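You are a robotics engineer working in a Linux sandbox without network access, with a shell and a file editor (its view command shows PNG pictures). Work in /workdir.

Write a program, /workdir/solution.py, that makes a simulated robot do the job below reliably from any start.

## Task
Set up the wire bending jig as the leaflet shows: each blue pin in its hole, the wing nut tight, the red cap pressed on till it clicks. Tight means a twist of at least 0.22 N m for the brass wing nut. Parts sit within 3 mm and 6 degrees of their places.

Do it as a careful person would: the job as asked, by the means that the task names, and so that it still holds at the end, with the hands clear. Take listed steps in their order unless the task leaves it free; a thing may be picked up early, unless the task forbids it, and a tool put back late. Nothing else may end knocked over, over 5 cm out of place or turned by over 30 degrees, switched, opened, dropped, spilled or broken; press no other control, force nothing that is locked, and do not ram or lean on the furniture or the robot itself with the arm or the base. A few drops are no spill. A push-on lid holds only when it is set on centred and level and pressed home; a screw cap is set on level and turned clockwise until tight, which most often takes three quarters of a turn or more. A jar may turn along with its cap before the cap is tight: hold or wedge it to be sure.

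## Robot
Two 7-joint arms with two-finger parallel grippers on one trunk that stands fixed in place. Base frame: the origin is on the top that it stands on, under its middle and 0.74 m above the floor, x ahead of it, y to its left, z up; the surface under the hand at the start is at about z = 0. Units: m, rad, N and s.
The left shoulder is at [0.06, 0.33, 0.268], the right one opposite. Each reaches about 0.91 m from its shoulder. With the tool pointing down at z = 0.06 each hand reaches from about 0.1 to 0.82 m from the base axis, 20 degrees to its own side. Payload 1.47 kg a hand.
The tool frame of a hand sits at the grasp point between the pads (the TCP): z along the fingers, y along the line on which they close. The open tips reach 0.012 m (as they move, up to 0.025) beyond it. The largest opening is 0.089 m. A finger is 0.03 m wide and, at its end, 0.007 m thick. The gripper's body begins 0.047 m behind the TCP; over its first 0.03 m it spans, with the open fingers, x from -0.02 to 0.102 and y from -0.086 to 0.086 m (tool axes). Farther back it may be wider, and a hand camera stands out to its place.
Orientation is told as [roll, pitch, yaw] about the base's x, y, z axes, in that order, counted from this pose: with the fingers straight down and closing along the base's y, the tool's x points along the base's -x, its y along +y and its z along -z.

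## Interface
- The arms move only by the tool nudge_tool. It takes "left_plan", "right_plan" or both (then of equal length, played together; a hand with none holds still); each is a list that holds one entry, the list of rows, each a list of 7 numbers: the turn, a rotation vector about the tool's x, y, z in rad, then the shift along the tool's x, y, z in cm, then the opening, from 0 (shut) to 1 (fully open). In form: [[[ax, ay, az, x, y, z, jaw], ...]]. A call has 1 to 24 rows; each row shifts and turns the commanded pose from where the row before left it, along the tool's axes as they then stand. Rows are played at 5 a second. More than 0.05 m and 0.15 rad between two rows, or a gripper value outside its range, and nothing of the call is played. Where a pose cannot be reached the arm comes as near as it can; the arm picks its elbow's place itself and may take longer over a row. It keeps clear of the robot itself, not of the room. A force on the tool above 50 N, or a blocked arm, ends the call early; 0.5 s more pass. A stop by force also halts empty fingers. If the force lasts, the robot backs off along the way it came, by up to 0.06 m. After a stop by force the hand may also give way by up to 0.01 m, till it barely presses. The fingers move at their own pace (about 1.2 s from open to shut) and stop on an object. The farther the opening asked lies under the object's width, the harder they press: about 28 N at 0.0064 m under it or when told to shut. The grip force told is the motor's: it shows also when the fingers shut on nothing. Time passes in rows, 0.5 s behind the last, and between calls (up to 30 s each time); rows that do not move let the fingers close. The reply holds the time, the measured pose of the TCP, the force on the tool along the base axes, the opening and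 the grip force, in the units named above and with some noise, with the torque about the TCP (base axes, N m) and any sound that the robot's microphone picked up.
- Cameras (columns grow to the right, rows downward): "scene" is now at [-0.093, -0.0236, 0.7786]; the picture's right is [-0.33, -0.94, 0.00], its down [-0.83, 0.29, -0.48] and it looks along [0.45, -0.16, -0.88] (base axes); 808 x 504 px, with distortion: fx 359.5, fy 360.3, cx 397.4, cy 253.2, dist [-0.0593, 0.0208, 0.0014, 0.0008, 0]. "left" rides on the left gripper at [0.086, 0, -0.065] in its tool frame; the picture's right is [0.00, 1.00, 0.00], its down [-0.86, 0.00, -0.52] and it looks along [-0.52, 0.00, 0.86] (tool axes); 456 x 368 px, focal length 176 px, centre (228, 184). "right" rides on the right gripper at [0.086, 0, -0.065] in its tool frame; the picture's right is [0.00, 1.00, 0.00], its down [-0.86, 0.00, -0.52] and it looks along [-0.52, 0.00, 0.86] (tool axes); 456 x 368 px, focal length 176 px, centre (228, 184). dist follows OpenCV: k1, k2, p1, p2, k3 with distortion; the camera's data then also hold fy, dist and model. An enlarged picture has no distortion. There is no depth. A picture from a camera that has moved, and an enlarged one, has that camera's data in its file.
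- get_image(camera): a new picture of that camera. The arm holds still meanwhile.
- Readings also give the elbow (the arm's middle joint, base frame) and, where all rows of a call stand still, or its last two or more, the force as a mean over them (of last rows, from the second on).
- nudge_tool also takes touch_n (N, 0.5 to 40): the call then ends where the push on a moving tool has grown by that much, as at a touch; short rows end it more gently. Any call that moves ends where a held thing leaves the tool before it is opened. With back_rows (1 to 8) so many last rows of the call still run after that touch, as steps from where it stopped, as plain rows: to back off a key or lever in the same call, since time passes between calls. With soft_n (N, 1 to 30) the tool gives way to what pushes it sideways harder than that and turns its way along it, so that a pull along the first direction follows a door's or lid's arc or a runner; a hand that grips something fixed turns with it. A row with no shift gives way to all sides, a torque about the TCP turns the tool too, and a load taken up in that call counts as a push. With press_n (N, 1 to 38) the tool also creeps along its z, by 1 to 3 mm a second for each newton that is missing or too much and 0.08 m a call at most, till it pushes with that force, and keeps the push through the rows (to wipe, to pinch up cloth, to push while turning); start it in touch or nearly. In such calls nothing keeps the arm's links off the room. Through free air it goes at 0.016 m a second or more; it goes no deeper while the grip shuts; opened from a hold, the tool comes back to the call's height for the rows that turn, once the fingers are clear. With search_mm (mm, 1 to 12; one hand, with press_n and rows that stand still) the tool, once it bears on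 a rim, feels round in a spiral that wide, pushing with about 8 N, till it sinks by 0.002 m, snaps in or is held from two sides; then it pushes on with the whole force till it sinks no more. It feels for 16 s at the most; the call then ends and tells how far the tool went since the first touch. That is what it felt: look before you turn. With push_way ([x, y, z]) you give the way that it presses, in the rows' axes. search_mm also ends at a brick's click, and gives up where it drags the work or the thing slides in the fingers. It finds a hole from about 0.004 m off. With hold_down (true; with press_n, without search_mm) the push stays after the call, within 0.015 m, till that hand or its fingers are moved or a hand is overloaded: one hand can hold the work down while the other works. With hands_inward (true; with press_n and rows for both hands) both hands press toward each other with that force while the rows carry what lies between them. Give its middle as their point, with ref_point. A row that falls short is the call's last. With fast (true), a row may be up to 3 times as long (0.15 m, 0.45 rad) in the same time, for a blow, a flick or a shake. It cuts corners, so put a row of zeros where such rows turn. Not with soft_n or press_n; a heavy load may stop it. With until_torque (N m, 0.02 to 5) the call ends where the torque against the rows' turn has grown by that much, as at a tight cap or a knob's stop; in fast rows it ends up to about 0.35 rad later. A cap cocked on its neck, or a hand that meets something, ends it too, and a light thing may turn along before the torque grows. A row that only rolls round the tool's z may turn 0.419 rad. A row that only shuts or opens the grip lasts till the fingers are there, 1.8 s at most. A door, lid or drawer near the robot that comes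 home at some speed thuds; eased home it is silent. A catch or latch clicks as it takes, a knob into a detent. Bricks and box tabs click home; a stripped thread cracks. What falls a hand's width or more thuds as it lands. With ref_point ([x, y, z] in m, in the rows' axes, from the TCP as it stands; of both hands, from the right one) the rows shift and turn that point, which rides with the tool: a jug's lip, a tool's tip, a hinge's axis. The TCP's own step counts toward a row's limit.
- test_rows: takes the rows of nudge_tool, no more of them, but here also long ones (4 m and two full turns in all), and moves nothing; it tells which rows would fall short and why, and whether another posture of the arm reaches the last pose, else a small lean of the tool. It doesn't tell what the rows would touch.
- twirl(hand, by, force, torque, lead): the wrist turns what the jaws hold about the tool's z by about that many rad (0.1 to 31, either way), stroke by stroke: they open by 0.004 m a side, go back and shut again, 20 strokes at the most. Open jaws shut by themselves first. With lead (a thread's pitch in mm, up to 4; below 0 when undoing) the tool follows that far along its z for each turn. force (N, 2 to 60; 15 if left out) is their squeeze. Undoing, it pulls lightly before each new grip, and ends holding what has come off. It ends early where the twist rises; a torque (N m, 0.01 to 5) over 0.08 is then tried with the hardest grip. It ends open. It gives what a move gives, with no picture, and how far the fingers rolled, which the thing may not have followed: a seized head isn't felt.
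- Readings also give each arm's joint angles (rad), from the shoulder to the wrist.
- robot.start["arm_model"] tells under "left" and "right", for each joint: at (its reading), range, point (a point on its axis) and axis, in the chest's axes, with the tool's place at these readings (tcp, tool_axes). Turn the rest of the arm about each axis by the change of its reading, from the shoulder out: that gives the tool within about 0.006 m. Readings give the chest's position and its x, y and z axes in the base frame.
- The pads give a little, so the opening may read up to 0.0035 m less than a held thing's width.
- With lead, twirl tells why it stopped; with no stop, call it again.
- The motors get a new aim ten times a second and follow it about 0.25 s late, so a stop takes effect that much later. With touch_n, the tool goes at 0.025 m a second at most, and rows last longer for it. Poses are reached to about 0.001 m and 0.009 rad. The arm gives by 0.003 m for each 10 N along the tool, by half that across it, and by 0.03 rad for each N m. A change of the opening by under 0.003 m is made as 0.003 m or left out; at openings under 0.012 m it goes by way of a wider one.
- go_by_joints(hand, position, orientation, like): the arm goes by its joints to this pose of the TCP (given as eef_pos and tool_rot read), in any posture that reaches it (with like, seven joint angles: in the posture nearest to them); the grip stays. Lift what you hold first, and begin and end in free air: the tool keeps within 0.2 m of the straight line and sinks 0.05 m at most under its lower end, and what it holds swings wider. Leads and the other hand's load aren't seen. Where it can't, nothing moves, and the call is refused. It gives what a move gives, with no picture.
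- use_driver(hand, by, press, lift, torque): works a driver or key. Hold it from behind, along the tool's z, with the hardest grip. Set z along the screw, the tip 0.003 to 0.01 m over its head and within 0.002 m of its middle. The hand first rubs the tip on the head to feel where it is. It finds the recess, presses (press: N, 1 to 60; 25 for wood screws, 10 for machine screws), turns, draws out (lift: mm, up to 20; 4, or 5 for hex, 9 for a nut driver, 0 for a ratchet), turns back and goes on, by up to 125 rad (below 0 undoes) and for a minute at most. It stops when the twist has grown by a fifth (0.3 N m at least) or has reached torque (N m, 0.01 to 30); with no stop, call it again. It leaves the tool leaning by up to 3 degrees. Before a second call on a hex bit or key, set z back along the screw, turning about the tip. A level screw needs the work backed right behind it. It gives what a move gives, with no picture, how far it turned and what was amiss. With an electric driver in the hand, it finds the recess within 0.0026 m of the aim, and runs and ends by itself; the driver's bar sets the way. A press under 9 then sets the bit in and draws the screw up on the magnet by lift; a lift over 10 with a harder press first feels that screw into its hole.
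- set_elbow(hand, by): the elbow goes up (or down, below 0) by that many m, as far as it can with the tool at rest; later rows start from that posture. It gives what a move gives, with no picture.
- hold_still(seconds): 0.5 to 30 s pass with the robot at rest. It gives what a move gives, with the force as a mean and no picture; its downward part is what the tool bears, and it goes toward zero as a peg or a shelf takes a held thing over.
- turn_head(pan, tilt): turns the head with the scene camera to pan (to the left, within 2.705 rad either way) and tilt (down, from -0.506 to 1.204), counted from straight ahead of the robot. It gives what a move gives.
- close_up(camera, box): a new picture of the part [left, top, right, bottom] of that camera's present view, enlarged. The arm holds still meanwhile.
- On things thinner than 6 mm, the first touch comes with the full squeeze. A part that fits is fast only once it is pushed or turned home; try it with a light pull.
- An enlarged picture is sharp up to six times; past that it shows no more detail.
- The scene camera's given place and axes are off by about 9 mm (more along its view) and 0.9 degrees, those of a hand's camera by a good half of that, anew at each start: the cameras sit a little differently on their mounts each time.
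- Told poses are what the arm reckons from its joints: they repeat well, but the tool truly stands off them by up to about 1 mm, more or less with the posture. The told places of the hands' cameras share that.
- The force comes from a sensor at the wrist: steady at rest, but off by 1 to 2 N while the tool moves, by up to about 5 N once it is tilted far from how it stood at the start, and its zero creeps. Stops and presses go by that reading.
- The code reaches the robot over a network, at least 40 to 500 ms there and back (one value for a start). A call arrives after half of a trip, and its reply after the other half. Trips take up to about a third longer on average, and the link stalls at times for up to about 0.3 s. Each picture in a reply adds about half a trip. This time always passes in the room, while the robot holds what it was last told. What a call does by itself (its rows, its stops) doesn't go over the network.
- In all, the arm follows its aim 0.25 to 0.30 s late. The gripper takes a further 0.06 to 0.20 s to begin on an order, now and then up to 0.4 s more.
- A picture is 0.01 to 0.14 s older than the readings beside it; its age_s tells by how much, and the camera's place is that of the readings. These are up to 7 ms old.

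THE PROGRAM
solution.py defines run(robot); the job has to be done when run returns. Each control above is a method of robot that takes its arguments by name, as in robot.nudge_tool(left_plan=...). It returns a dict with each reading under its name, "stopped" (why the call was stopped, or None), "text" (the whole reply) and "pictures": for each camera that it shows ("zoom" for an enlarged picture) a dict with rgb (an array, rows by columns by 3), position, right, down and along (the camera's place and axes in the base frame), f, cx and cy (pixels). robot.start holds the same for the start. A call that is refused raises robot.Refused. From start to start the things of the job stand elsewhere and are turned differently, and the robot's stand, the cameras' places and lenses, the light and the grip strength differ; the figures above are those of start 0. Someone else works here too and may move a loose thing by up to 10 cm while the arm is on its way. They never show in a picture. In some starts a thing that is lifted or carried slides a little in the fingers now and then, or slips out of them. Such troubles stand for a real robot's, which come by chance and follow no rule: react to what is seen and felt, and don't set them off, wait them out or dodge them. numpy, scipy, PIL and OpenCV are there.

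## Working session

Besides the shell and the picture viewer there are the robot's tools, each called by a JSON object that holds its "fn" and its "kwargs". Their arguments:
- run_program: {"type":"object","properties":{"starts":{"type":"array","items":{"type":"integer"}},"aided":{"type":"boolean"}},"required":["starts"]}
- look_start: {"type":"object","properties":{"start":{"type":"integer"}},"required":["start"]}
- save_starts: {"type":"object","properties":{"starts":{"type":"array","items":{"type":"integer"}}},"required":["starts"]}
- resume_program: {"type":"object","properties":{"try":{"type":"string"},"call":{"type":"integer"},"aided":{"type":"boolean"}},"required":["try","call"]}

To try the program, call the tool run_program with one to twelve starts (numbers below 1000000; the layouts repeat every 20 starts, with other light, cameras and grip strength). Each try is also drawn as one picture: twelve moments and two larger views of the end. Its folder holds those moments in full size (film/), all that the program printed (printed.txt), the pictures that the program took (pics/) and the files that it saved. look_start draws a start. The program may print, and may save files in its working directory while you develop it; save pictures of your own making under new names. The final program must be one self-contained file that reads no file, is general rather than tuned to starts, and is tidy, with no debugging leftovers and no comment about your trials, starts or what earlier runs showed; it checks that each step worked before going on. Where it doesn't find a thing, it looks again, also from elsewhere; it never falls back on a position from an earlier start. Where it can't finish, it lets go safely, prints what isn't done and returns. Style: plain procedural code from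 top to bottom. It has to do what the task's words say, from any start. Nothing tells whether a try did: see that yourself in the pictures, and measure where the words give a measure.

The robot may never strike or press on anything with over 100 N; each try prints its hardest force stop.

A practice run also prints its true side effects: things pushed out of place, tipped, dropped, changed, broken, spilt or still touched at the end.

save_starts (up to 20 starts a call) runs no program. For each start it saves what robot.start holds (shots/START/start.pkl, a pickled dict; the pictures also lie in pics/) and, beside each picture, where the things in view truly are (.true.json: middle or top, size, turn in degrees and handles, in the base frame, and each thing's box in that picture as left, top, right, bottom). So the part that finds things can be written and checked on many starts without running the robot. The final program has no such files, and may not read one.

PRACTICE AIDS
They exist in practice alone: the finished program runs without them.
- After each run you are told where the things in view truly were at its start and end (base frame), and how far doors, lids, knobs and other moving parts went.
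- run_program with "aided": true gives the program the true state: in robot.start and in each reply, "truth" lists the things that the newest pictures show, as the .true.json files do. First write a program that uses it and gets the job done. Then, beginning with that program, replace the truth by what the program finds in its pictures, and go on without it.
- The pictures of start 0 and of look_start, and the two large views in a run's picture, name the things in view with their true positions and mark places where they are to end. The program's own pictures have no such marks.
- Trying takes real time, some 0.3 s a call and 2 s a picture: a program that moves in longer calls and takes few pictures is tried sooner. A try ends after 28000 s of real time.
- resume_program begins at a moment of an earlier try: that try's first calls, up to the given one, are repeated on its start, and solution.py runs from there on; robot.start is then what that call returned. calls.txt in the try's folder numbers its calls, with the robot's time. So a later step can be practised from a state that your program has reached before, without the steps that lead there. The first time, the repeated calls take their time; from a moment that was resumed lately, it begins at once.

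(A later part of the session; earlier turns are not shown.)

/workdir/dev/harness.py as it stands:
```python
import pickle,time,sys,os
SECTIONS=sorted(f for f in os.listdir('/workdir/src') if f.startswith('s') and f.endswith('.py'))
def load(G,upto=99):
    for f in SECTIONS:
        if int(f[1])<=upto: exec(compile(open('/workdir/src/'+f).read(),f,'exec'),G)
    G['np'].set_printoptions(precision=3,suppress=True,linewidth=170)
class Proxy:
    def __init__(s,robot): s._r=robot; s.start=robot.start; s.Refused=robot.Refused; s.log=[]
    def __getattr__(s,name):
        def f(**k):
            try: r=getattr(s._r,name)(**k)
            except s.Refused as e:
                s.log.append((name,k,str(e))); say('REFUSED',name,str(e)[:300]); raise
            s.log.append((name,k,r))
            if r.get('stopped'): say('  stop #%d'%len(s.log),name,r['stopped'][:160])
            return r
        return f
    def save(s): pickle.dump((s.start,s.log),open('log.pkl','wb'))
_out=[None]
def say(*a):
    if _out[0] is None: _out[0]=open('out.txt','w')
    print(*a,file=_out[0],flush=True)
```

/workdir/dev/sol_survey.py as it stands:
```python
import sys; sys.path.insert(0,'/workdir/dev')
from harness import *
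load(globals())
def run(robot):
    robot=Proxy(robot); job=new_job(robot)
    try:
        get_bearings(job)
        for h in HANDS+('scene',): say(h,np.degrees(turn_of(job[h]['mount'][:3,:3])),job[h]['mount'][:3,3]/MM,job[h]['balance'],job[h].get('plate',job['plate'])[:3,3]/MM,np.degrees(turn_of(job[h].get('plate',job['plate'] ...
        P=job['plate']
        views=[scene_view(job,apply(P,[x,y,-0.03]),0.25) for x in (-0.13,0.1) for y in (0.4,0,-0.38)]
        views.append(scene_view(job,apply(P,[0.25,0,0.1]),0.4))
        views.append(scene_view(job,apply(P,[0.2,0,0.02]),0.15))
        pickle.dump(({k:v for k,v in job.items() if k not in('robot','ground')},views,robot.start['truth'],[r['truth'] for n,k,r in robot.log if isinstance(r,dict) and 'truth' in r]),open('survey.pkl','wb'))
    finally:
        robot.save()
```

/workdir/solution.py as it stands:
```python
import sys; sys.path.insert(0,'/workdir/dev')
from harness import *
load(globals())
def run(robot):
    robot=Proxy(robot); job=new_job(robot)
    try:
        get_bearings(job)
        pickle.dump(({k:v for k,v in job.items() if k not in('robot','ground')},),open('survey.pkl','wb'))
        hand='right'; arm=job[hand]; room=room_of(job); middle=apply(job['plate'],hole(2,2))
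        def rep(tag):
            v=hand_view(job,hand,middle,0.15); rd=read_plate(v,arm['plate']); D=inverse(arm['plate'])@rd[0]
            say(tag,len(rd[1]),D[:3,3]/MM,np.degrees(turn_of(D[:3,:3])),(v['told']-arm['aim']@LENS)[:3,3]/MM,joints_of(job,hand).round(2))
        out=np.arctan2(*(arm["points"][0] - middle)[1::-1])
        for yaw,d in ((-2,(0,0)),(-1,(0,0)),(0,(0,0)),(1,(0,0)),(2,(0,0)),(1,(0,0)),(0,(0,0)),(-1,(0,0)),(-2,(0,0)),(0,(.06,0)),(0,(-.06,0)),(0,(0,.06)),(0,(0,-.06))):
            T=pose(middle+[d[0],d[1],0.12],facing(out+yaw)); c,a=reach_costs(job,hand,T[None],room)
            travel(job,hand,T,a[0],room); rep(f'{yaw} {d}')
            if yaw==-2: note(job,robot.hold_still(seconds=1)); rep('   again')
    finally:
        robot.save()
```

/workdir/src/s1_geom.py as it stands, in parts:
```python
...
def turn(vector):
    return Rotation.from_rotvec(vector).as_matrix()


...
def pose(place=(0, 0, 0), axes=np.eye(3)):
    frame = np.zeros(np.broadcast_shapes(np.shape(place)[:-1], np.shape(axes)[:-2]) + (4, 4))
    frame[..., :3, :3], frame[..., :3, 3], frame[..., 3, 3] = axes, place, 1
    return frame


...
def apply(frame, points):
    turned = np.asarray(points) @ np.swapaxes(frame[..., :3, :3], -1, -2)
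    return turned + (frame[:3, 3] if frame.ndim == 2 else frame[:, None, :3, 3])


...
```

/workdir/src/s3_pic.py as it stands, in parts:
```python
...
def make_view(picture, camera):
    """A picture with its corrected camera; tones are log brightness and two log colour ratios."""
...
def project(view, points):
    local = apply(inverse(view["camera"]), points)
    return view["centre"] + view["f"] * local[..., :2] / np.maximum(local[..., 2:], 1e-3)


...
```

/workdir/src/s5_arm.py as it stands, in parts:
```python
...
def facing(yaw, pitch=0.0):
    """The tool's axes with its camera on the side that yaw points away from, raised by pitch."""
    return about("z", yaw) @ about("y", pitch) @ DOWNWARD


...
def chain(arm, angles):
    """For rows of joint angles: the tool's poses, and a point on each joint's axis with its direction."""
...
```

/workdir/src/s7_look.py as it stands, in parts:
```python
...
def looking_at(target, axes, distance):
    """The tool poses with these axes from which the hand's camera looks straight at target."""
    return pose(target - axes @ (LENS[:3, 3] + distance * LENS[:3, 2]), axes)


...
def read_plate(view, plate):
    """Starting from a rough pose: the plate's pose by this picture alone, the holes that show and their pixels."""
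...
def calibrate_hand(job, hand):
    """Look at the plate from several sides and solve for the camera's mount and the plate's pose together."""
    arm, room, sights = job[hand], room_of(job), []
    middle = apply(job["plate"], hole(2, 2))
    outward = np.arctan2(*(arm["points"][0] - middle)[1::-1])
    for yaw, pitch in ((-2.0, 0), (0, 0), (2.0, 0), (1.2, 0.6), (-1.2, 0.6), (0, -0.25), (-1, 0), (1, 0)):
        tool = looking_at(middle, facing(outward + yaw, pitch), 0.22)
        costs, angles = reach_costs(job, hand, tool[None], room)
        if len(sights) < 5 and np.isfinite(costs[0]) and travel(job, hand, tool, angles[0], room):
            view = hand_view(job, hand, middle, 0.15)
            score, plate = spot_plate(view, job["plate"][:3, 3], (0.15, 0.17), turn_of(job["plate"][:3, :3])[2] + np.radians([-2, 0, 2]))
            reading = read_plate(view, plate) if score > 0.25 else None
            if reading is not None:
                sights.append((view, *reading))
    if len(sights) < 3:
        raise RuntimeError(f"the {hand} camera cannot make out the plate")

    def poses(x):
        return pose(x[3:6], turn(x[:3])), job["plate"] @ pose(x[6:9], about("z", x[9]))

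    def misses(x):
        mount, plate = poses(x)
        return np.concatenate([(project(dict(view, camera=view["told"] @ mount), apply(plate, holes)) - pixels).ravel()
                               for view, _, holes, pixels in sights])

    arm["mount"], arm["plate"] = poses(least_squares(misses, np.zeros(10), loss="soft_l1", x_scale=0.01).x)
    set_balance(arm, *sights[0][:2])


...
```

```bash
cd /workdir; cat runs/014_start21/out.txt | cut -c1-200; python dev/t3.py runs/014_start21 | tail -4
```

```text
-2 (0, 0) 24 [-0.212 -0.291 -0.184] [-0.068  0.28  -0.018] [-0.616 -2.549 -0.4  ] [ 0.87 -0.14 -0.06  2.41 -0.01  0.86  2.01]
   again 24 [-0.224 -0.247 -0.155] [-0.041  0.27  -0.002] [-0.716 -2.449 -0.4  ] [ 0.87 -0.14 -0.06  2.41 -0.01  0.86  2.01]
-1 (0, 0) 24 [-0.04  -0.155 -0.207] [-0.165  0.182 -0.009] [ 0.111 -0.842  0.   ] [ 0.8  -0.13  0.01  2.41  0.    0.86  0.99]
0 (0, 0) 24 [ 0.265 -0.291 -0.089] [-0.152  0.049 -0.021] [ 0.21  -1.327  0.   ] [ 0.84 -0.13 -0.04  2.41 -0.    0.86 -0.  ]
1 (0, 0) 24 [ 0.195 -0.055 -0.432] [-0.004  0.008 -0.019] [-0.579 -0.944 -0.5  ] [ 0.8  -0.13  0.01  2.41  0.    0.87 -1.  ]
2 (0, 0) 24 [ 0.229  0.178 -0.205] [ 0.131  0.066 -0.01 ] [-0.241 -2.079 -0.3  ] [ 0.85 -0.13 -0.04  2.41 -0.01  0.87 -2.  ]
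1 (0, 0) 24 [ 0.283  0.159 -0.164] [-0.017 -0.036 -0.025] [-0.079 -1.244  0.4  ] [ 0.77 -0.13  0.04  2.41  0.    0.87 -1.  ]
0 (0, 0) 24 [ 0.469 -0.244 -0.086] [-0.142  0.012 -0.005] [ 0.11  -0.627 -0.1  ] [ 0.8  -0.13  0.01  2.4   0.    0.87 -0.  ]
-1 (0, 0) 24 [-0.253 -0.035 -0.194] [-0.141  0.184 -0.043] [ 0.311 -1.442  0.   ] [ 0.71 -0.13  0.09  2.41  0.02  0.87  0.99]
-2 (0, 0) 24 [-0.163 -0.104 -0.11 ] [ 0.003  0.273 -0.022] [ 0.184 -1.849  0.1  ] [ 0.74 -0.13  0.07  2.41  0.01  0.87  1.99]
   again 24 [-0.081 -0.158 -0.154] [0.031 0.359 0.012] [ 0.284 -1.849  0.1  ] [ 0.74 -0.13  0.07  2.41  0.01  0.87  1.99]
0 (0.06, 0) 24 [ 0.305  1.119 -0.263] [-0.114 -0.011 -0.029] [-0.09  -1.027  0.4  ] [ 0.73  0.   -0.02  2.25  0.    0.89 -0.1 ]
0 (-0.06, 0) 23 [ 0.563 -1.448  0.176] [-0.124 -0.052 -0.038] [-0.89  -0.727  0.1  ] [ 0.9  -0.26  0.03  2.54  0.01  0.87  0.11]
0 (0, 0.06) 24 [-1.035 -0.445 -0.243] [-0.148 -0.007 -0.006] [-0.99  -0.827 -0.2  ] [ 0.88  0.01  0.03  2.25 -0.    0.88  0.09]
0 (0, -0.06) 23 [ 1.421  0.149 -0.168] [-0.014  0.093 -0.023] [-0.89  -0.827  0.3  ] [ 0.71 -0.28 -0.02  2.55 -0.    0.87 -0.11]
right plain [-0.353 -0.064 -0.326] [ 1.16  -5.489 -3.42 ] [-0.502 -1.053  0.161] [-0.17  0.    0.  ] [0. 0. 0. 0. 0. 0. 0. 0.] 0.28
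right tilt [-0.376 -0.087 -0.337] [ 1.248 -5.579 -3.421] [-0.491 -1.055  0.142] [-0.17  0.03  0.12] [0. 0. 0. 0. 0. 0. 0. 0.] 0.276
right joints [-0.392  0.004 -0.423] [ 0.973 -5.98  -2.901] [ 0.301 -0.405  0.662] [ 0.01  0.   -0.  ] [-0.  -2.5  1.5 -0.5 -2.5 -0.3  1.9  0. ] 0.186
right f [-0.32  -0.064 -0.326] [ 1.159 -5.352 -2.85 ] [-0.503 -1.055  0.199] [-0.17  0.    0.  ] [ 0.   0.   0.   0.   0.   0.   0.  -3.1] 0.279
```

```bash
cd /workdir; cat > dev/t3.py <<'EOF'
import sys; sys.path.insert(0,'/workdir/dev')
from harness import *
load(globals())
for run in sys.argv[1:]:
  st,log=pickle.load(open(run+'/log.pkl','rb')); job=pickle.load(open(run+'/survey.pkl','rb'))[0]
  for h in HANDS[::-1]:
    S=[];Q=[]
    for n,k,r in log:
        if isinstance(r,dict) and 'left_eef_pos' in r: last=r
        if n=='close_up' and k['camera']==h:
            v=make_view(r['pictures']['zoom'],job[h]); S.append((v,*read_plate(v,job[h]['plate']))); Q.append(last[h+'_joint angles'])
    Q=np.array(Q); print(v['f'],v['centre'],[round((project(v,apply(p,hh))-px).std(),3) for v,p,hh,px in S])
    base=chain(job[h],Q)[0]
    for mode in ('-','t','tc','tcf','tj','tjc','tk'):
      def misses(x):
        mount=pose(x[3:6], turn(x[:3])); plate=pose(job['plate'][:3,3]+x[6:9], turn([x[10]*('t' in mode),x[11]*('t' in mode),x[9]]))
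        D=chain(job[h],Q+x[12:19]*('j' in mode))[0]@np.linalg.inv(base)
        out=[]
        for d,(view,_,holes,pixels) in zip(D,S):
            p=project(dict(view, f=view['f']*(1+x[19]*('f' in mode)),centre=view['centre']+x[20:22]*view['f']*('c' in mode), camera=d@view["told"] @ mount), apply(plate, holes))
            if 'k' in mode: u=(p-view['centre'])/view['f']; p=p+view['f']*u*x[22]*(u*u).sum(1,keepdims=True)
            out.append((p-pixels).ravel())
        return np.concatenate(out+[x[10:]*10])
      r=least_squares(misses,np.zeros(23)); x=r.x
      print(h,mode,np.degrees(x[:3]),x[3:6]/MM,x[6:9]/MM,np.degrees(x[9:12]).round(2),(x[12:]*1000).round(1),r.fun.std().round(3))
    print(r.fun[:48*18].reshape(-1,24,2)[:15].mean(1).T if h=='right' else '')
    break
EOF
python dev/t3.py runs/014_start21
```

```text
298.8 [297.8 272.5] [np.float64(0.006), np.float64(0.009), np.float64(0.007), np.float64(0.007), np.float64(0.006), np.float64(0.008), np.float64(0.008), np.float64(0.01), np.float64(0.008), np.float64(0.009), np.float64(0.011), np.float64(0.009), np.float64(0.009), np.float64(0.008), np.float64(0.008), np.float64(0.009), np.float64(0.007), np.float64(0.009), np.float64(0.008), np.float64(0.01)]
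right - [-0.353 -0.064 -0.326] [ 1.16  -5.489 -3.42 ] [-0.502 -1.053  0.161] [-0.17  0.    0.  ] [0. 0. 0. 0. 0. 0. 0. 0. 0. 0. 0.] 0.279
right t [-0.376 -0.087 -0.337] [ 1.249 -5.579 -3.421] [-0.491 -1.055  0.142] [-0.17  0.03  0.12] [0. 0. 0. 0. 0. 0. 0. 0. 0. 0. 0.] 0.276
right tc [-0.446  0.002 -0.35 ] [ 1.429 -5.449 -3.507] [-0.488 -1.058  0.157] [-0.16  0.02  0.11] [ 0.   0.  -0.  -0.  -0.   0.   0.  -0.   2.5  1.9  0. ] 0.272
right tcf [-0.406  0.002 -0.35 ] [ 1.429 -5.442 -3.252] [-0.488 -1.058  0.168] [-0.16  0.02  0.11] [ 0.  -0.   0.  -0.   0.   0.  -0.  -1.2  2.5  1.2  0. ] 0.272
right tj [-0.334 -0.158 -0.159] [ 1.478 -6.131 -2.287] [0.945 0.182 1.43 ] [ 0.01  0.27 -0.3 ] [-0.  -7.8  1.4  0.9 -2.5 -1.3 -3.6  0.   0.   0.   0. ] 0.167
right tjc [-0.428 -0.216 -0.101] [ 1.52  -6.    -2.351] [0.922 0.258 1.394] [ 0.03  0.27 -0.3 ] [-0.  -7.8  1.6  0.9 -2.6 -1.4 -4.8  0.  -0.8  2.4  0. ] 0.164
right tk [-0.321 -0.088 -0.338] [ 1.255 -5.356 -3.68 ] [-0.493 -1.06   0.168] [-0.17  0.03  0.12] [0.  0.  0.  0.  0.  0.  0.  0.  0.  0.  5.6] 0.271
[[ 0.03  -0.161  0.147 -0.667 -0.777 -0.058 -0.053  0.214 -0.075  0.323  0.184  0.113 -0.227  0.341  0.111]
 [-0.546 -0.131  0.217 -0.064  0.054  0.274  0.17  -0.019 -0.118  0.033 -0.189  0.095  0.098 -0.353 -0.022]]
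```

```bash
cd /workdir; python - <<'EOF'
s=open('src/s7_look.py').read()
s=s.replace('''    for yaw, pitch in ((-2.0, 0), (0, 0), (2.0, 0), (1.2, 0.6), (-1.2, 0.6), (0, -0.25), (-1, 0), (1, 0)):
        tool = looking_at(middle, facing(outward + yaw, pitch), 0.22)
''','''    for yaw, pitch, aside in ((-2.0, 0, 0), (-1.0, 0.6, 0), (0, 0, 0.06), (0, 0, -0.06), (1.0, 0.6, 0), (2.0, 0, 0),
                              (1, 0, 0), (-1, 0, 0), (0, -0.25, 0)):
        axes = facing(outward + yaw, pitch)
        tool = looking_at(middle + aside * axes[:, 1], axes, 0.22)
''').replace("len(sights) < 5 and","len(sights) < 6 and").replace("if len(sights) < 3:","if len(sights) < 4:")
s=s.replace('''        return np.concatenate([(project(dict(view, camera=view["told"] @ mount), apply(plate, holes)) - pixels).ravel()
                               for view, _, holes, pixels in sights])''','''        return np.concatenate([(project(dict(view, camera=view["told"] @ mount), apply(plate, holes)) - pixels).ravel()
                               for view, _, holes, pixels in sights] + [x[:3] * 150])''')
open('src/s7_look.py','w').write(s)
EOF
cp dev/sol_survey.py solution.py
```

```text
(no output)
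```

{"fn": "run_program", "kwargs": {"starts": [20,21,22,23,24,25,26,27,28,29], "aided": true}}

```text
start 20: the program ran to its end; ended at 67 s after 46 calls; force stops 0; side effects: none; picture: runs/015_start20/film.png
truly, at the start (base frame, m): blue forming pin middle [0.409, 0.278, 0.034], turned 177.0 degrees; blue forming pin middle [0.376, 0.265, 0.034], turned -137.0 degrees; blue forming pin middle [0.392, 0.191, 0.034], turned -89.0 degrees; blue forming pin middle [0.495, 0.1, 0.034], turned 132.0 degrees; blue forming pin middle [0.45, 0.065, 0.034], turned -90.0 degrees; large black former middle [0.341, 0.151, 0.022], turned 65.0 degrees; large black former middle [0.225, -0.142, 0.022], turned -179.0 degrees; small brass former middle [0.27, -0.029, 0.022], turned -11.0 degrees; yellow stop block middle [0.197, 0.134, 0.015], turned 177.0 degrees; green clamp bar middle [0.207, -0.333, 0.014], turned -131.0 degrees; white pivot collar middle [0.355, -0.287, 0.019], turned 41.0 degrees; bending lever middle [0.45, -0.395, 0.028], turned 0.0 degrees; brass wing nut middle [0.203, -0.425, 0.01], turned 54.0 degrees; drilled jig plate middle [0.385, -0.12, 0.041], turned -90.0 degrees; bending jig leaflet middle [0.631, -0.103, 0.133], turned -90.0 degrees; bending jig work board middle [0.365, -0.12, 0.014], turned -90.0 degrees
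truly, at the end (base frame, m): blue forming pin middle [0.409, 0.278, 0.034], turned 177.0 degrees; blue forming pin middle [0.376, 0.265, 0.034], turned -137.0 degrees; blue forming pin middle [0.392, 0.191, 0.034], turned -89.0 degrees; blue forming pin middle [0.495, 0.1, 0.034], turned 132.0 degrees; blue forming pin middle [0.45, 0.065, 0.034], turned -90.0 degrees; large black former middle [0.341, 0.151, 0.022], turned 65.0 degrees; large black former middle [0.225, -0.142, 0.022], turned -179.0 degrees; small brass former middle [0.27, -0.029, 0.022], turned -11.0 degrees; yellow stop block middle [0.197, 0.134, 0.015], turned 177.0 degrees; green clamp bar middle [0.207, -0.333, 0.014], turned -131.0 degrees; white pivot collar middle [0.355, -0.287, 0.019], turned 41.0 degrees; bending lever middle [0.45, -0.395, 0.028], turned 0.0 degrees; brass wing nut middle [0.203, -0.425, 0.01], turned 54.0 degrees; red pivot cap middle [0.234, -0.484, 0.022], turned -48.0 degrees

start 21: the program ran to its end; ended at 67 s after 47 calls; force stops 0; side effects: none; picture: runs/015_start21/film.png
truly, at the start (base frame, m): blue forming pin middle [0.44, 0.195, 0.034], turned 92.0 degrees; blue forming pin middle [0.438, 0.233, 0.034], turned 100.0 degrees; blue forming pin middle [0.317, 0.358, 0.034], turned -84.0 degrees; blue forming pin middle [0.463, 0.148, 0.034], turned 75.0 degrees; blue forming pin middle [0.455, -0.136, 0.034], turned -142.0 degrees; large black former middle [0.21, 0.057, 0.022], turned -88.0 degrees; large black former middle [0.211, 0.133, 0.022], turned -127.0 degrees; small brass former middle [0.168, -0.062, 0.022], turned -4.0 degrees; yellow stop block middle [0.27, 0.307, 0.029], turned 175.0 degrees;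 green clamp bar middle [0.176, -0.285, 0.024], turned -122.0 degrees; white pivot collar middle [0.284, -0.445, 0.019], turned -97.0 degrees; bending lever middle [0.4, -0.345, 0.028], turned 0.0 degrees; brass wing nut middle [0.151, -0.361, 0.01], turned -177.0 degrees; red pivot cap middle [0.29, -0.387, 0.022], turned -38.0 degrees; bending jig leaflet middle [0.594, 0.039, 0.133], turned -92.0 degrees; drilled jig plate middle [0.335, -0.07, 0.041], turned -90.0 degrees
truly, at the end (base frame, m): blue forming pin middle [0.44, 0.195, 0.034], turned 92.0 degrees; blue forming pin middle [0.438, 0.233, 0.034], turned 100.0 degrees; blue forming pin middle [0.317, 0.358, 0.034], turned -84.0 degrees; blue forming pin middle [0.463, 0.148, 0.034], turned 75.0 degrees; blue forming pin middle [0.455, -0.136, 0.034], turned -142.0 degrees; large black former middle [0.21, 0.057, 0.022], turned -88.0 degrees; large black former middle [0.211, 0.133, 0.022], turned -127.0 degrees; small brass former middle [0.168, -0.062, 0.022], turned -4.0 degrees; yellow stop block middle [0.27, 0.307, 0.029], turned 175.0 degrees; green clamp bar middle [0.176, -0.285, 0.024], turned -122.0 degrees; white pivot collar middle [0.284, -0.445, 0.019], turned -97.0 degrees; bending lever middle [0.4, -0.345, 0.028], turned 0.0 degrees; brass wing nut middle [0.151, -0.361, 0.01], turned -177.0 degrees; red pivot cap middle [0.29, -0.387, 0.022], turned -38.0 degrees

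start 22: the program ran to its end; ended at 74 s after 48 calls; force stops 0; side effects: none; picture: runs/015_start22/film.png
truly, at the start (base frame, m): blue forming pin middle [0.471, 0.283, 0.02], turned -167.0 degrees; blue forming pin middle [0.45, 0.421, 0.034], turned -37.0 degrees; blue forming pin middle [0.332, 0.445, 0.034], turned -156.0 degrees; blue forming pin middle [0.36, 0.174, 0.034], turned -115.0 degrees; blue forming pin middle [0.464, 0.019, 0.034], turned 56.0 degrees; large black former middle [0.312, 0.203, 0.022], turned -119.0 degrees; large black former middle [0.202, 0.182, 0.022], turned -70.0 degrees; small brass former middle [0.193, 0.235, 0.022], turned 73.0 degrees; yellow stop block middle [0.12, 0.231, 0.015], turned 60.0 degrees; green clamp bar middle [0.182, -0.217, 0.024], turned 102.0 degrees; white pivot collar middle [0.168, -0.11, 0.019], turned 174.0 degrees; bending lever middle [0.4, -0.245, 0.028], turned 0.0 degrees; brass wing nut middle [0.14, -0.191, 0.008], turned 179.0 degrees; red pivot cap middle [0.276, -0.36, 0.022], turned 173.0 degrees; drilled jig plate middle [0.335, 0.03, 0.041], turned -90.0 degrees; bending jig leaflet middle [0.595, 0.03, 0.133], turned -90.0 degrees
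truly, at the end (base frame, m): blue forming pin middle [0.471, 0.283, 0.02], turned -167.0 degrees; blue forming pin middle [0.45, 0.421, 0.034], turned -37.0 degrees; blue forming pin middle [0.332, 0.445, 0.034], turned -156.0 degrees; blue forming pin middle [0.36, 0.174, 0.034], turned -115.0 degrees; blue forming pin middle [0.464, 0.019, 0.034], turned 56.0 degrees; large black former middle [0.312, 0.203, 0.022], turned -119.0 degrees; large black former middle [0.202, 0.182, 0.022], turned -70.0 degrees; small brass former middle [0.193, 0.235, 0.022], turned 73.0 degrees; yellow stop block middle [0.12, 0.231, 0.015], turned 60.0 degrees; green clamp bar middle [0.182, -0.217, 0.024], turned 102.0 degrees; white pivot collar middle [0.168, -0.11, 0.019], turned 174.0 degrees; bending lever middle [0.4, -0.245, 0.028], turned 0.0 degrees; brass wing nut middle [0.14, -0.191, 0.008], turned 179.0 degrees; red pivot cap middle [0.276, -0.36, 0.022], turned 173.0 degrees; orange work t-shirt middle [0.304, 0.608, 0.04], its own corners (two of the hem, then the upper outer ends) [[0.306, 0.726, 0.007], [0.315, 0.59, 0.001], [0.197, 0.707, 0.005], [0.37, 0.687, 0.001]], the middle of its top edge [0.284, 0.48, 0.01], 13% lying open

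start 23: the program ran to its end; ended at 70 s after 48 calls; force stops 0; side effects: none; picture: runs/015_start23/film.png
truly, at the start (base frame, m): blue forming pin middle [0.522, 0.415, 0.02], turned -70.0 degrees; blue forming pin middle [0.536, 0.461, 0.006], turned 89.0 degrees; blue forming pin middle [0.512, 0.333, 0.034], turned 107.0 degrees; blue forming pin middle [0.49, -0.062, 0.034], turned 103.0 degrees; blue forming pin middle [0.523, 0.157, 0.02], turned 47.0 degrees; large black former middle [0.256, 0.134, 0.022], turned 129.0 degrees; large black former middle [0.285, 0.389, 0.022], turned 50.0 degrees; small brass former middle [0.281, 0.228, 0.022], turned 162.0 degrees; yellow stop block middle [0.204, 0.409, 0.019], turned -180.0 degrees; green clamp bar middle [0.198, -0.227, 0.014], turned 161.0 degrees; white pivot collar middle [0.24, -0.118, 0.019], turned 105.0 degrees; bending lever middle [0.45, -0.245, 0.028], turned 0.0 degrees; brass wing nut middle [0.289, -0.252, 0.022], turned 17.0 degrees; red pivot cap middle [0.197, -0.089, 0.008], turned -85.0 degrees; drilled jig plate middle [0.385, 0.03, 0.041], turned -90.0 degrees; bending jig leaflet middle [0.645, 0.03, 0.133], turned -90.0 degrees
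truly, at the end (base frame, m): blue forming pin middle [0.522, 0.415, 0.02], turned -70.0 degrees; blue forming pin middle [0.536, 0.461, 0.006], turned 89.0 degrees; blue forming pin middle [0.512, 0.333, 0.034], turned 107.0 degrees; blue forming pin middle [0.49, -0.062, 0.034], turned 103.0 degrees; blue forming pin middle [0.523, 0.157, 0.02], turned 47.0 degrees; large black former middle [0.256, 0.134, 0.022], turned 129.0 degrees; large black former middle [0.285, 0.389, 0.022], turned 50.0 degrees; small brass former middle [0.281, 0.228, 0.022], turned 162.0 degrees; yellow stop block middle [0.204, 0.409, 0.019], turned -180.0 degrees; green clamp bar middle [0.198, -0.227, 0.014], turned 161.0 degrees; white pivot collar middle [0.24, -0.118, 0.019], turned 105.0 degrees; bending lever middle [0.45, -0.245, 0.028], turned 0.0 degrees; brass wing nut middle [0.289, -0.252, 0.022], turned 17.0 degrees; red pivot cap middle [0.197, -0.089, 0.008], turned -85.0 degrees

start 24: the program ran to its end; ended at 58 s after 46 calls; force stops 0; side effects: none; picture: runs/015_start24/film.png
truly, at the start (base frame, m): blue forming pin middle [0.492, 0.295, 0.034], turned -110.0 degrees; blue forming pin middle [0.505, 0.36, 0.034], turned -56.0 degrees; blue forming pin middle [0.484, 0.397, 0.034], turned 134.0 degrees; blue forming pin middle [0.536, 0.162, 0.017], turned -163.0 degrees; blue forming pin middle [0.484, 0.143, 0.034], turned -2.0 degrees; large black former middle [0.179, 0.201, 0.008], turned 93.0 degrees; large black former middle [0.199, 0.351, 0.015], turned -87.0 degrees; small brass former middle [0.182, 0.007, 0.008], turned 43.0 degrees; yellow stop block middle [0.226, 0.289, 0.029], turned 119.0 degrees; green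 clamp bar middle [0.258, -0.29, 0.022], turned 29.0 degrees; white pivot collar middle [0.319, -0.318, 0.019], turned -39.0 degrees; bending lever middle [0.45, -0.245, 0.028], turned 0.0 degrees; brass wing nut middle [0.206, -0.209, 0.011], turned 135.0 degrees; red pivot cap middle [0.193, -0.149, 0.008], turned -54.0 degrees; drilled jig plate middle [0.385, 0.03, 0.041], turned -90.0 degrees; bending jig leaflet middle [0.638, 0.155, 0.133], turned -89.0 degrees
truly, at the end (base frame, m): blue forming pin middle [0.492, 0.295, 0.034], turned -110.0 degrees; blue forming pin middle [0.505, 0.36, 0.034], turned -56.0 degrees; blue forming pin middle [0.484, 0.397, 0.034], turned 134.0 degrees; blue forming pin middle [0.536, 0.162, 0.017], turned -163.0 degrees; blue forming pin middle [0.484, 0.143, 0.034], turned -2.0 degrees; large black former middle [0.179, 0.201, 0.008], turned 93.0 degrees; large black former middle [0.199, 0.351, 0.015], turned -87.0 degrees; small brass former middle [0.182, 0.007, 0.008], turned 43.0 degrees; yellow stop block middle [0.226, 0.289, 0.029], turned 119.0 degrees; green clamp bar middle [0.258, -0.29, 0.022], turned 29.0 degrees; white pivot collar middle [0.319, -0.318, 0.019], turned -39.0 degrees; bending lever middle [0.45, -0.245, 0.028], turned 0.0 degrees; brass wing nut middle [0.206, -0.209, 0.011], turned 135.0 degrees; red pivot cap middle [0.193, -0.149, 0.008], turned -54.0 degrees

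start 25: the program ran to its end; ended at 69 s after 48 calls; force stops 0; side effects: none; picture: runs/015_start25/film.png
truly, at the start (base frame, m): blue forming pin middle [0.493, 0.28, 0.034], turned -169.0 degrees; blue forming pin middle [0.522, 0.211, 0.02], turned 72.0 degrees; blue forming pin middle [0.413, 0.284, 0.034], turned 164.0 degrees; blue forming pin middle [0.496, 0.12, 0.034], turned -13.0 degrees; blue forming pin middle [0.449, 0.066, 0.034], turned 139.0 degrees; large black former middle [0.317, 0.236, 0.022], turned -113.0 degrees; large black former middle [0.286, 0.33, 0.022], turned -133.0 degrees; small brass former middle [0.285, 0.151, 0.022], turned 112.0 degrees; yellow stop block middle [0.24, -0.012, 0.029], turned -61.0 degrees; green clamp bar middle [0.297, -0.326, 0.024], turned 46.0 degrees; white pivot collar middle [0.259, -0.205, 0.019], turned -113.0 degrees; bending lever middle [0.45, -0.345, 0.028], turned 0.0 degrees; brass wing nut middle [0.194, -0.383, 0.008], turned 63.0 degrees; red pivot cap middle [0.171, -0.206, 0.008], turned -40.0 degrees; drilled jig plate middle [0.385, -0.07, 0.041], turned -90.0 degrees; bending jig leaflet middle [0.647, -0.158, 0.133], turned -89.0 degrees
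truly, at the end (base frame, m): blue forming pin middle [0.493, 0.28, 0.034], turned -169.0 degrees; blue forming pin middle [0.522, 0.211, 0.02], turned 72.0 degrees; blue forming pin middle [0.413, 0.284, 0.034], turned 164.0 degrees; blue forming pin middle [0.496, 0.12, 0.034], turned -13.0 degrees; blue forming pin middle [0.449, 0.066, 0.034], turned 139.0 degrees; large black former middle [0.317, 0.236, 0.022], turned -113.0 degrees; large black former middle [0.286, 0.33, 0.022], turned -133.0 degrees; small brass former middle [0.285, 0.151, 0.022], turned 112.0 degrees; yellow stop block middle [0.24, -0.012, 0.029], turned -61.0 degrees; green clamp bar middle [0.297, -0.326, 0.024], turned 46.0 degrees; white pivot collar middle [0.259, -0.205, 0.019], turned -113.0 degrees; bending lever middle [0.45, -0.345, 0.028], turned 0.0 degrees; brass wing nut middle [0.194, -0.383, 0.008], turned 63.0 degrees; red pivot cap middle [0.171, -0.206, 0.008], turned -40.0 degrees

start 26: the program ran to its end; ended at 70 s after 46 calls; force stops 0; side effects: none; picture: runs/015_start26/film.png
truly, at the start (base frame, m): blue forming pin middle [0.514, 0.316, 0.034], turned 175.0 degrees; blue forming pin middle [0.482, 0.373, 0.034], turned 49.0 degrees; blue forming pin middle [0.377, 0.367, 0.034], turned 28.0 degrees; blue forming pin middle [0.481, 0.128, 0.034], turned -57.0 degrees; blue forming pin middle [0.422, 0.184, 0.034], turned -109.0 degrees; large black former middle [0.256, 0.327, 0.022], turned -164.0 degrees; large black former middle [0.216, 0.035, 0.022], turned 140.0 degrees; small brass former middle [0.327, 0.204, 0.022], turned 89.0 degrees; yellow stop block middle [0.216, 0.121, 0.029], turned -167.0 degrees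; green clamp bar middle [0.167, -0.318, 0.008], turned -58.0 degrees; white pivot collar middle [0.344, -0.373, 0.019], turned -146.0 degrees; bending lever middle [0.45, -0.295, 0.028], turned 0.0 degrees; brass wing nut middle [0.172, -0.259, 0.008], turned 0.0 degrees; red pivot cap middle [0.257, -0.125, 0.022], turned 163.0 degrees; drilled jig plate middle [0.385, -0.02, 0.041], turned -90.0 degrees; bending jig leaflet middle [0.644, 0.011, 0.133], turned -91.0 degrees
truly, at the end (base frame, m): blue forming pin middle [0.514, 0.316, 0.034], turned 175.0 degrees; blue forming pin middle [0.482, 0.373, 0.034], turned 49.0 degrees; blue forming pin middle [0.377, 0.367, 0.034], turned 28.0 degrees; blue forming pin middle [0.481, 0.128, 0.034], turned -57.0 degrees; blue forming pin middle [0.422, 0.184, 0.034], turned -109.0 degrees; large black former middle [0.256, 0.327, 0.022], turned -164.0 degrees; large black former middle [0.216, 0.035, 0.022], turned 140.0 degrees; small brass former middle [0.327, 0.204, 0.022], turned 89.0 degrees; yellow stop block middle [0.216, 0.121, 0.029], turned -167.0 degrees; green clamp bar middle [0.167, -0.318, 0.008], turned -58.0 degrees; white pivot collar middle [0.344, -0.373, 0.019], turned -146.0 degrees; bending lever middle [0.45, -0.295, 0.028], turned 0.0 degrees; brass wing nut middle [0.172, -0.259, 0.008], turned 0.0 degrees; red pivot cap middle [0.257, -0.125, 0.022], turned 163.0 degrees

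start 27: the program ran to its end; ended at 83 s after 46 calls; force stops 0; side effects: none; picture: runs/015_start27/film.png
truly, at the start (base frame, m): blue forming pin middle [0.412, 0.291, 0.034], turned 50.0 degrees; blue forming pin middle [0.42, 0.402, 0.034], turned 37.0 degrees; blue forming pin middle [0.527, 0.393, 0.02], turned -59.0 degrees; blue forming pin middle [0.526, 0.015, 0.02], turned 80.0 degrees; blue forming pin middle [0.507, 0.059, 0.034], turned 135.0 degrees; large black former middle [0.313, 0.366, 0.022], turned 25.0 degrees; large black former middle [0.329, 0.277, 0.022], turned -22.0 degrees; small brass former middle [0.178, 0.15, 0.008], turned -156.0 degrees; yellow stop block middle [0.24, 0.349, 0.03], turned 43.0 degrees; green clamp bar middle [0.205, -0.19, 0.014], turned -144.0 degrees; white pivot collar middle [0.236, -0.131, 0.019], turned -23.0 degrees; bending lever middle [0.45, -0.245, 0.028], turned 0.0 degrees; brass wing nut middle [0.249, -0.267, 0.022], turned 10.0 degrees; red pivot cap middle [0.352, -0.204, 0.022], turned -119.0 degrees; drilled jig plate middle [0.385, 0.03, 0.041], turned -90.0 degrees; bending jig work board middle [0.365, 0.03, 0.014], turned -90.0 degrees
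truly, at the end (base frame, m): blue forming pin middle [0.412, 0.291, 0.034], turned 50.0 degrees; blue forming pin middle [0.42, 0.402, 0.034], turned 37.0 degrees; blue forming pin middle [0.527, 0.393, 0.02], turned -59.0 degrees; blue forming pin middle [0.526, 0.015, 0.02], turned 80.0 degrees; blue forming pin middle [0.507, 0.059, 0.034], turned 135.0 degrees; large black former middle [0.313, 0.366, 0.022], turned 25.0 degrees; large black former middle [0.329, 0.277, 0.022], turned -22.0 degrees; small brass former middle [0.178, 0.15, 0.008], turned -156.0 degrees; yellow stop block middle [0.24, 0.349, 0.03], turned 43.0 degrees; green clamp bar middle [0.205, -0.19, 0.014], turned -144.0 degrees; white pivot collar middle [0.236, -0.131, 0.019], turned -23.0 degrees; bending lever middle [0.45, -0.245, 0.028], turned 0.0 degrees; brass wing nut middle [0.249, -0.267, 0.022], turned 10.0 degrees; red pivot cap middle [0.352, -0.204, 0.022], turned -119.0 degrees

start 28: the program ran to its end; ended at 70 s after 46 calls; force stops 0; side effects: none; picture: runs/015_start28/film.png
truly, at the start (base frame, m): blue forming pin middle [0.5, 0.407, 0.034], turned 93.0 degrees; blue forming pin middle [0.535, 0.335, 0.006], turned 90.0 degrees; blue forming pin middle [0.511, 0.307, 0.034], turned -84.0 degrees; blue forming pin middle [0.522, 0.04, 0.02], turned -171.0 degrees; blue forming pin middle [0.535, 0.164, 0.013], turned 58.0 degrees; large black former middle [0.221, 0.075, 0.022], turned 157.0 degrees; large black former middle [0.245, 0.177, 0.022], turned 139.0 degrees; small brass former middle [0.369, 0.401, 0.022], turned 58.0 degrees; yellow stop block middle [0.191, 0.367, 0.009], turned -19.0 degrees; green clamp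 bar middle [0.183, -0.285, 0.008], turned 30.0 degrees; white pivot collar middle [0.352, -0.212, 0.019], turned 20.0 degrees; bending lever middle [0.45, -0.245, 0.028], turned 0.0 degrees; brass wing nut middle [0.183, -0.204, 0.008], turned -43.0 degrees; red pivot cap middle [0.316, -0.253, 0.022], turned -172.0 degrees; drilled jig plate middle [0.385, 0.03, 0.041], turned -90.0 degrees; bending jig work board middle [0.365, 0.03, 0.014], turned -90.0 degrees
truly, at the end (base frame, m): blue forming pin middle [0.5, 0.407, 0.034], turned 93.0 degrees; blue forming pin middle [0.535, 0.335, 0.006], turned 90.0 degrees; blue forming pin middle [0.511, 0.307, 0.034], turned -84.0 degrees; blue forming pin middle [0.522, 0.04, 0.02], turned -171.0 degrees; blue forming pin middle [0.535, 0.164, 0.013], turned 58.0 degrees; large black former middle [0.221, 0.075, 0.022], turned 157.0 degrees; large black former middle [0.245, 0.177, 0.022], turned 139.0 degrees; small brass former middle [0.369, 0.401, 0.022], turned 58.0 degrees; yellow stop block middle [0.191, 0.367, 0.009], turned -19.0 degrees; green clamp bar middle [0.183, -0.285, 0.008], turned 30.0 degrees; white pivot collar middle [0.352, -0.212, 0.019], turned 20.0 degrees; bending lever middle [0.45, -0.245, 0.028], turned 0.0 degrees; brass wing nut middle [0.183, -0.204, 0.008], turned -43.0 degrees; red pivot cap middle [0.316, -0.253, 0.022], turned -172.0 degrees

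start 29: the program ran to its end; ended at 63 s after 47 calls; force stops 0; side effects: none; picture: runs/015_start29/film.png
truly, at the start (base frame, m): blue forming pin middle [0.538, 0.369, 0.006], turned 90.0 degrees; blue forming pin middle [0.4, 0.351, 0.034], turned 28.0 degrees; blue forming pin middle [0.486, 0.356, 0.034], turned -169.0 degrees; blue forming pin middle [0.507, 0.244, 0.034], turned -115.0 degrees; blue forming pin middle [0.486, 0.179, 0.034], turned 85.0 degrees; large black former middle [0.276, 0.224, 0.022], turned 59.0 degrees; large black former middle [0.187, 0.117, 0.008], turned -173.0 degrees; small brass former middle [0.309, 0.429, 0.022], turned 178.0 degrees; yellow stop block middle [0.173, 0.189, 0.015], turned -104.0 degrees; green clamp bar middle [0.211, -0.278, 0.016], turned -22.0 degrees; white pivot collar middle [0.325, -0.114, 0.019], turned 117.0 degrees; bending lever middle [0.45, -0.245, 0.028], turned 0.0 degrees; brass wing nut middle [0.193, -0.199, 0.008], turned -110.0 degrees; red pivot cap middle [0.307, -0.189, 0.022], turned -48.0 degrees; drilled jig plate middle [0.385, 0.03, 0.041], turned -90.0 degrees; bending jig work board middle [0.365, 0.03, 0.014], turned -90.0 degrees
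truly, at the end (base frame, m): blue forming pin middle [0.538, 0.369, 0.006], turned 90.0 degrees; blue forming pin middle [0.4, 0.351, 0.034], turned 28.0 degrees; blue forming pin middle [0.486, 0.356, 0.034], turned -169.0 degrees; blue forming pin middle [0.507, 0.244, 0.034], turned -115.0 degrees; blue forming pin middle [0.486, 0.179, 0.034], turned 85.0 degrees; large black former middle [0.276, 0.224, 0.022], turned 59.0 degrees; large black former middle [0.187, 0.117, 0.008], turned -173.0 degrees; small brass former middle [0.309, 0.429, 0.022], turned 178.0 degrees; yellow stop block middle [0.173, 0.189, 0.015], turned -104.0 degrees; green clamp bar middle [0.211, -0.278, 0.016], turned -22.0 degrees; white pivot collar middle [0.325, -0.114, 0.019], turned 117.0 degrees; bending lever middle [0.45, -0.245, 0.028], turned 0.0 degrees; brass wing nut middle [0.193, -0.199, 0.008], turned -110.0 degrees; red pivot cap middle [0.307, -0.189, 0.022], turned -48.0 degrees
```

```bash
cd /workdir
for i in 20 21 22 23 24 25 26 27 28 29; do cut -c1-130 runs/015_start$i/out.txt | awk -v i=$i '{print i, $0}' | sed 's/  */ /g'; done
```

```text
20 left [-0.142 -0.207 0.052] [-1.949 1.507 -4.101] [-0.027 -0.053] [ 386.101 -119.032 35.742] -0.20834523156921328
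20 right [-0.285 -0.385 0.08 ] [-0.578 -1.261 1.634] [-0.022 -0.017] [ 384.61 -119.992 35.672] -0.1299075201564482
20 scene [ 0.182 0.314 -0.588] [ -3.295 -29.538 13.794] [ 0.014 -0.042] [ 385.356 -119.512 36. ] -0.1299075201564482
21 left [ 0.069 -0.047 0.177] [-5.858 1.854 -5.894] [-0.065 -0.006] [335.769 -69.035 34.938] -0.14565212592041119
21 right [-0.243 0.068 -0.367] [ 0.619 -5.112 -3.608] [-0.112 0.068] [334.357 -71.041 36.119] -0.09334583434329242
21 scene [ 0.509 -0.221 0.604] [ 5.47 -8.974 -21.044] [-0.035 0.002] [335.063 -70.038 36. ] -0.09334583434329242
22 left [-0.095 0.139 1.932] [-1.063 -4.054 12.229] [ 0.07 -0.121] [336.28 30.783 33.239] -1.9605962272987243
22 right [ 0.184 -0.471 0.262] [3.497 2.501 9.49 ] [ 0.054 -0.076] [333.94 30.533 36.35 ] 0.03948913689373196
22 scene [ 0.083 -0.238 -0.558] [-6.08 6.817 6.466] [ 0.078 -0.1 ] [335.11 30.658 36. ] 0.03948913689373196
23 left [-0.349 0.03 1.676] [-1.056 0.71 -2.083] [-0.106 0.039] [384.479 31.242 32.741] -2.1631831984726633
23 right [ 0.115 -0.289 0.088] [2.856 2.011 0.001] [-0.021 0.027] [384.899 29.297 36.002] -0.1443687385859263
23 scene [-0.717 -0.411 0.019] [ 7.229 -1.941 2.774] [-0.008 0.004] [384.689 30.27 36. ] -0.1443687385859263
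24 left [-0.062 -0.42 1.897] [ 1.992 -4.762 3.68 ] [-0.02 -0.027] [385.624 30.552 33.88 ] -2.0872057574948495
24 right [ 0.174 -0.355 -0.294] [-2.939 -3.884 -5.66 ] [ 0.003 -0.005] [384.167 30.023 36.117] -0.05506039275158671
24 scene [-0.1 -0.222 -0.685] [-4.554 -2.809 -6.958] [ 0.018 -0.048] [384.895 30.288 36. ] -0.05506039275158671
25 left [ 0.281 -0.037 2.366] [ 0.297 -0.932 4.082] [-0.024 -0.026] [383.555 -71.804 30.599] -2.557371410048426
25 right [-0.076 0.268 0.078] [-0.86 0.701 2.885] [ 0.018 -0.006] [385.548 -69.18 35.958] 0.02894873900804429
25 scene [-0.035 -0.185 -0.361] [ 5.492 -25.33 29.191] [ 0.049 -0.036] [384.551 -70.492 36. ] 0.02894873900804429
26 left [ 0.001 -0.122 0.083] [ -3.73 3.66 -11.941] [-0.058 0.041] [384.949 -19.759 35.771] -0.13995157514455864
26 right [0.242 0.091 0.263] [ -3.406 1.102 -14.601] [0.012 0.009] [383.472 -20.013 35.993] -0.013721624109279627
26 scene [0.313 0.229 0.577] [4.609 1.645 8.127] [-0.041 0.051] [384.21 -19.886 36. ] -0.013721624109279627
27 left [ 0.001 -0.173 0.479] [ 1.158 -0.93 -8.926] [ 0.039 -0.056] [384.203 29.739 34.254] -0.07014441551919
27 right [-0.324 -0.093 -1.505] [-3.091 -5.703 6.56 ] [0.008 0.007] [386.989 29.043 34.485] 1.734581223879086
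27 scene [-0.3 -0.708 -2.535] [19.308 -5.3 0.042] [ 0.036 -0.022] [385.596 29.391 36. ] 1.734581223879086
28 left [ 0.059 -0.103 0.148] [-1.345 -3.365 6.695] [-0.053 -0.022] [384.371 31.198 35.472] -0.032507348373904364
28 right [-0.068 -0.283 1.255] [ 0.973 0.894 17.245] [-0.019 -0.024] [384.104 30.536 34.683] -1.7988067487034878
28 scene [-0.998 0.322 1.706] [-11.29 -22.027 18.671] [-0.024 -0.019] [384.238 30.867 36. ] -1.7988067487034878
29 left [ 0.06 -0.027 0.135] [-5.371 7.946 4.492] [ 0.04 -0.077] [382.919 31.155 36.536] -0.10604256322227282
29 right [-0.023 -0.152 0.295] [-1.925 -2.248 -8.436] [ 0.049 -0.04 ] [386.28 29.496 35.843] -0.010521283597072264
29 scene [-0.185 0.195 -0.148] [ 7.821 5.934 14.476] [ 0.044 -0.04 ] [384.599 30.326 36. ] -0.010521283597072264
```

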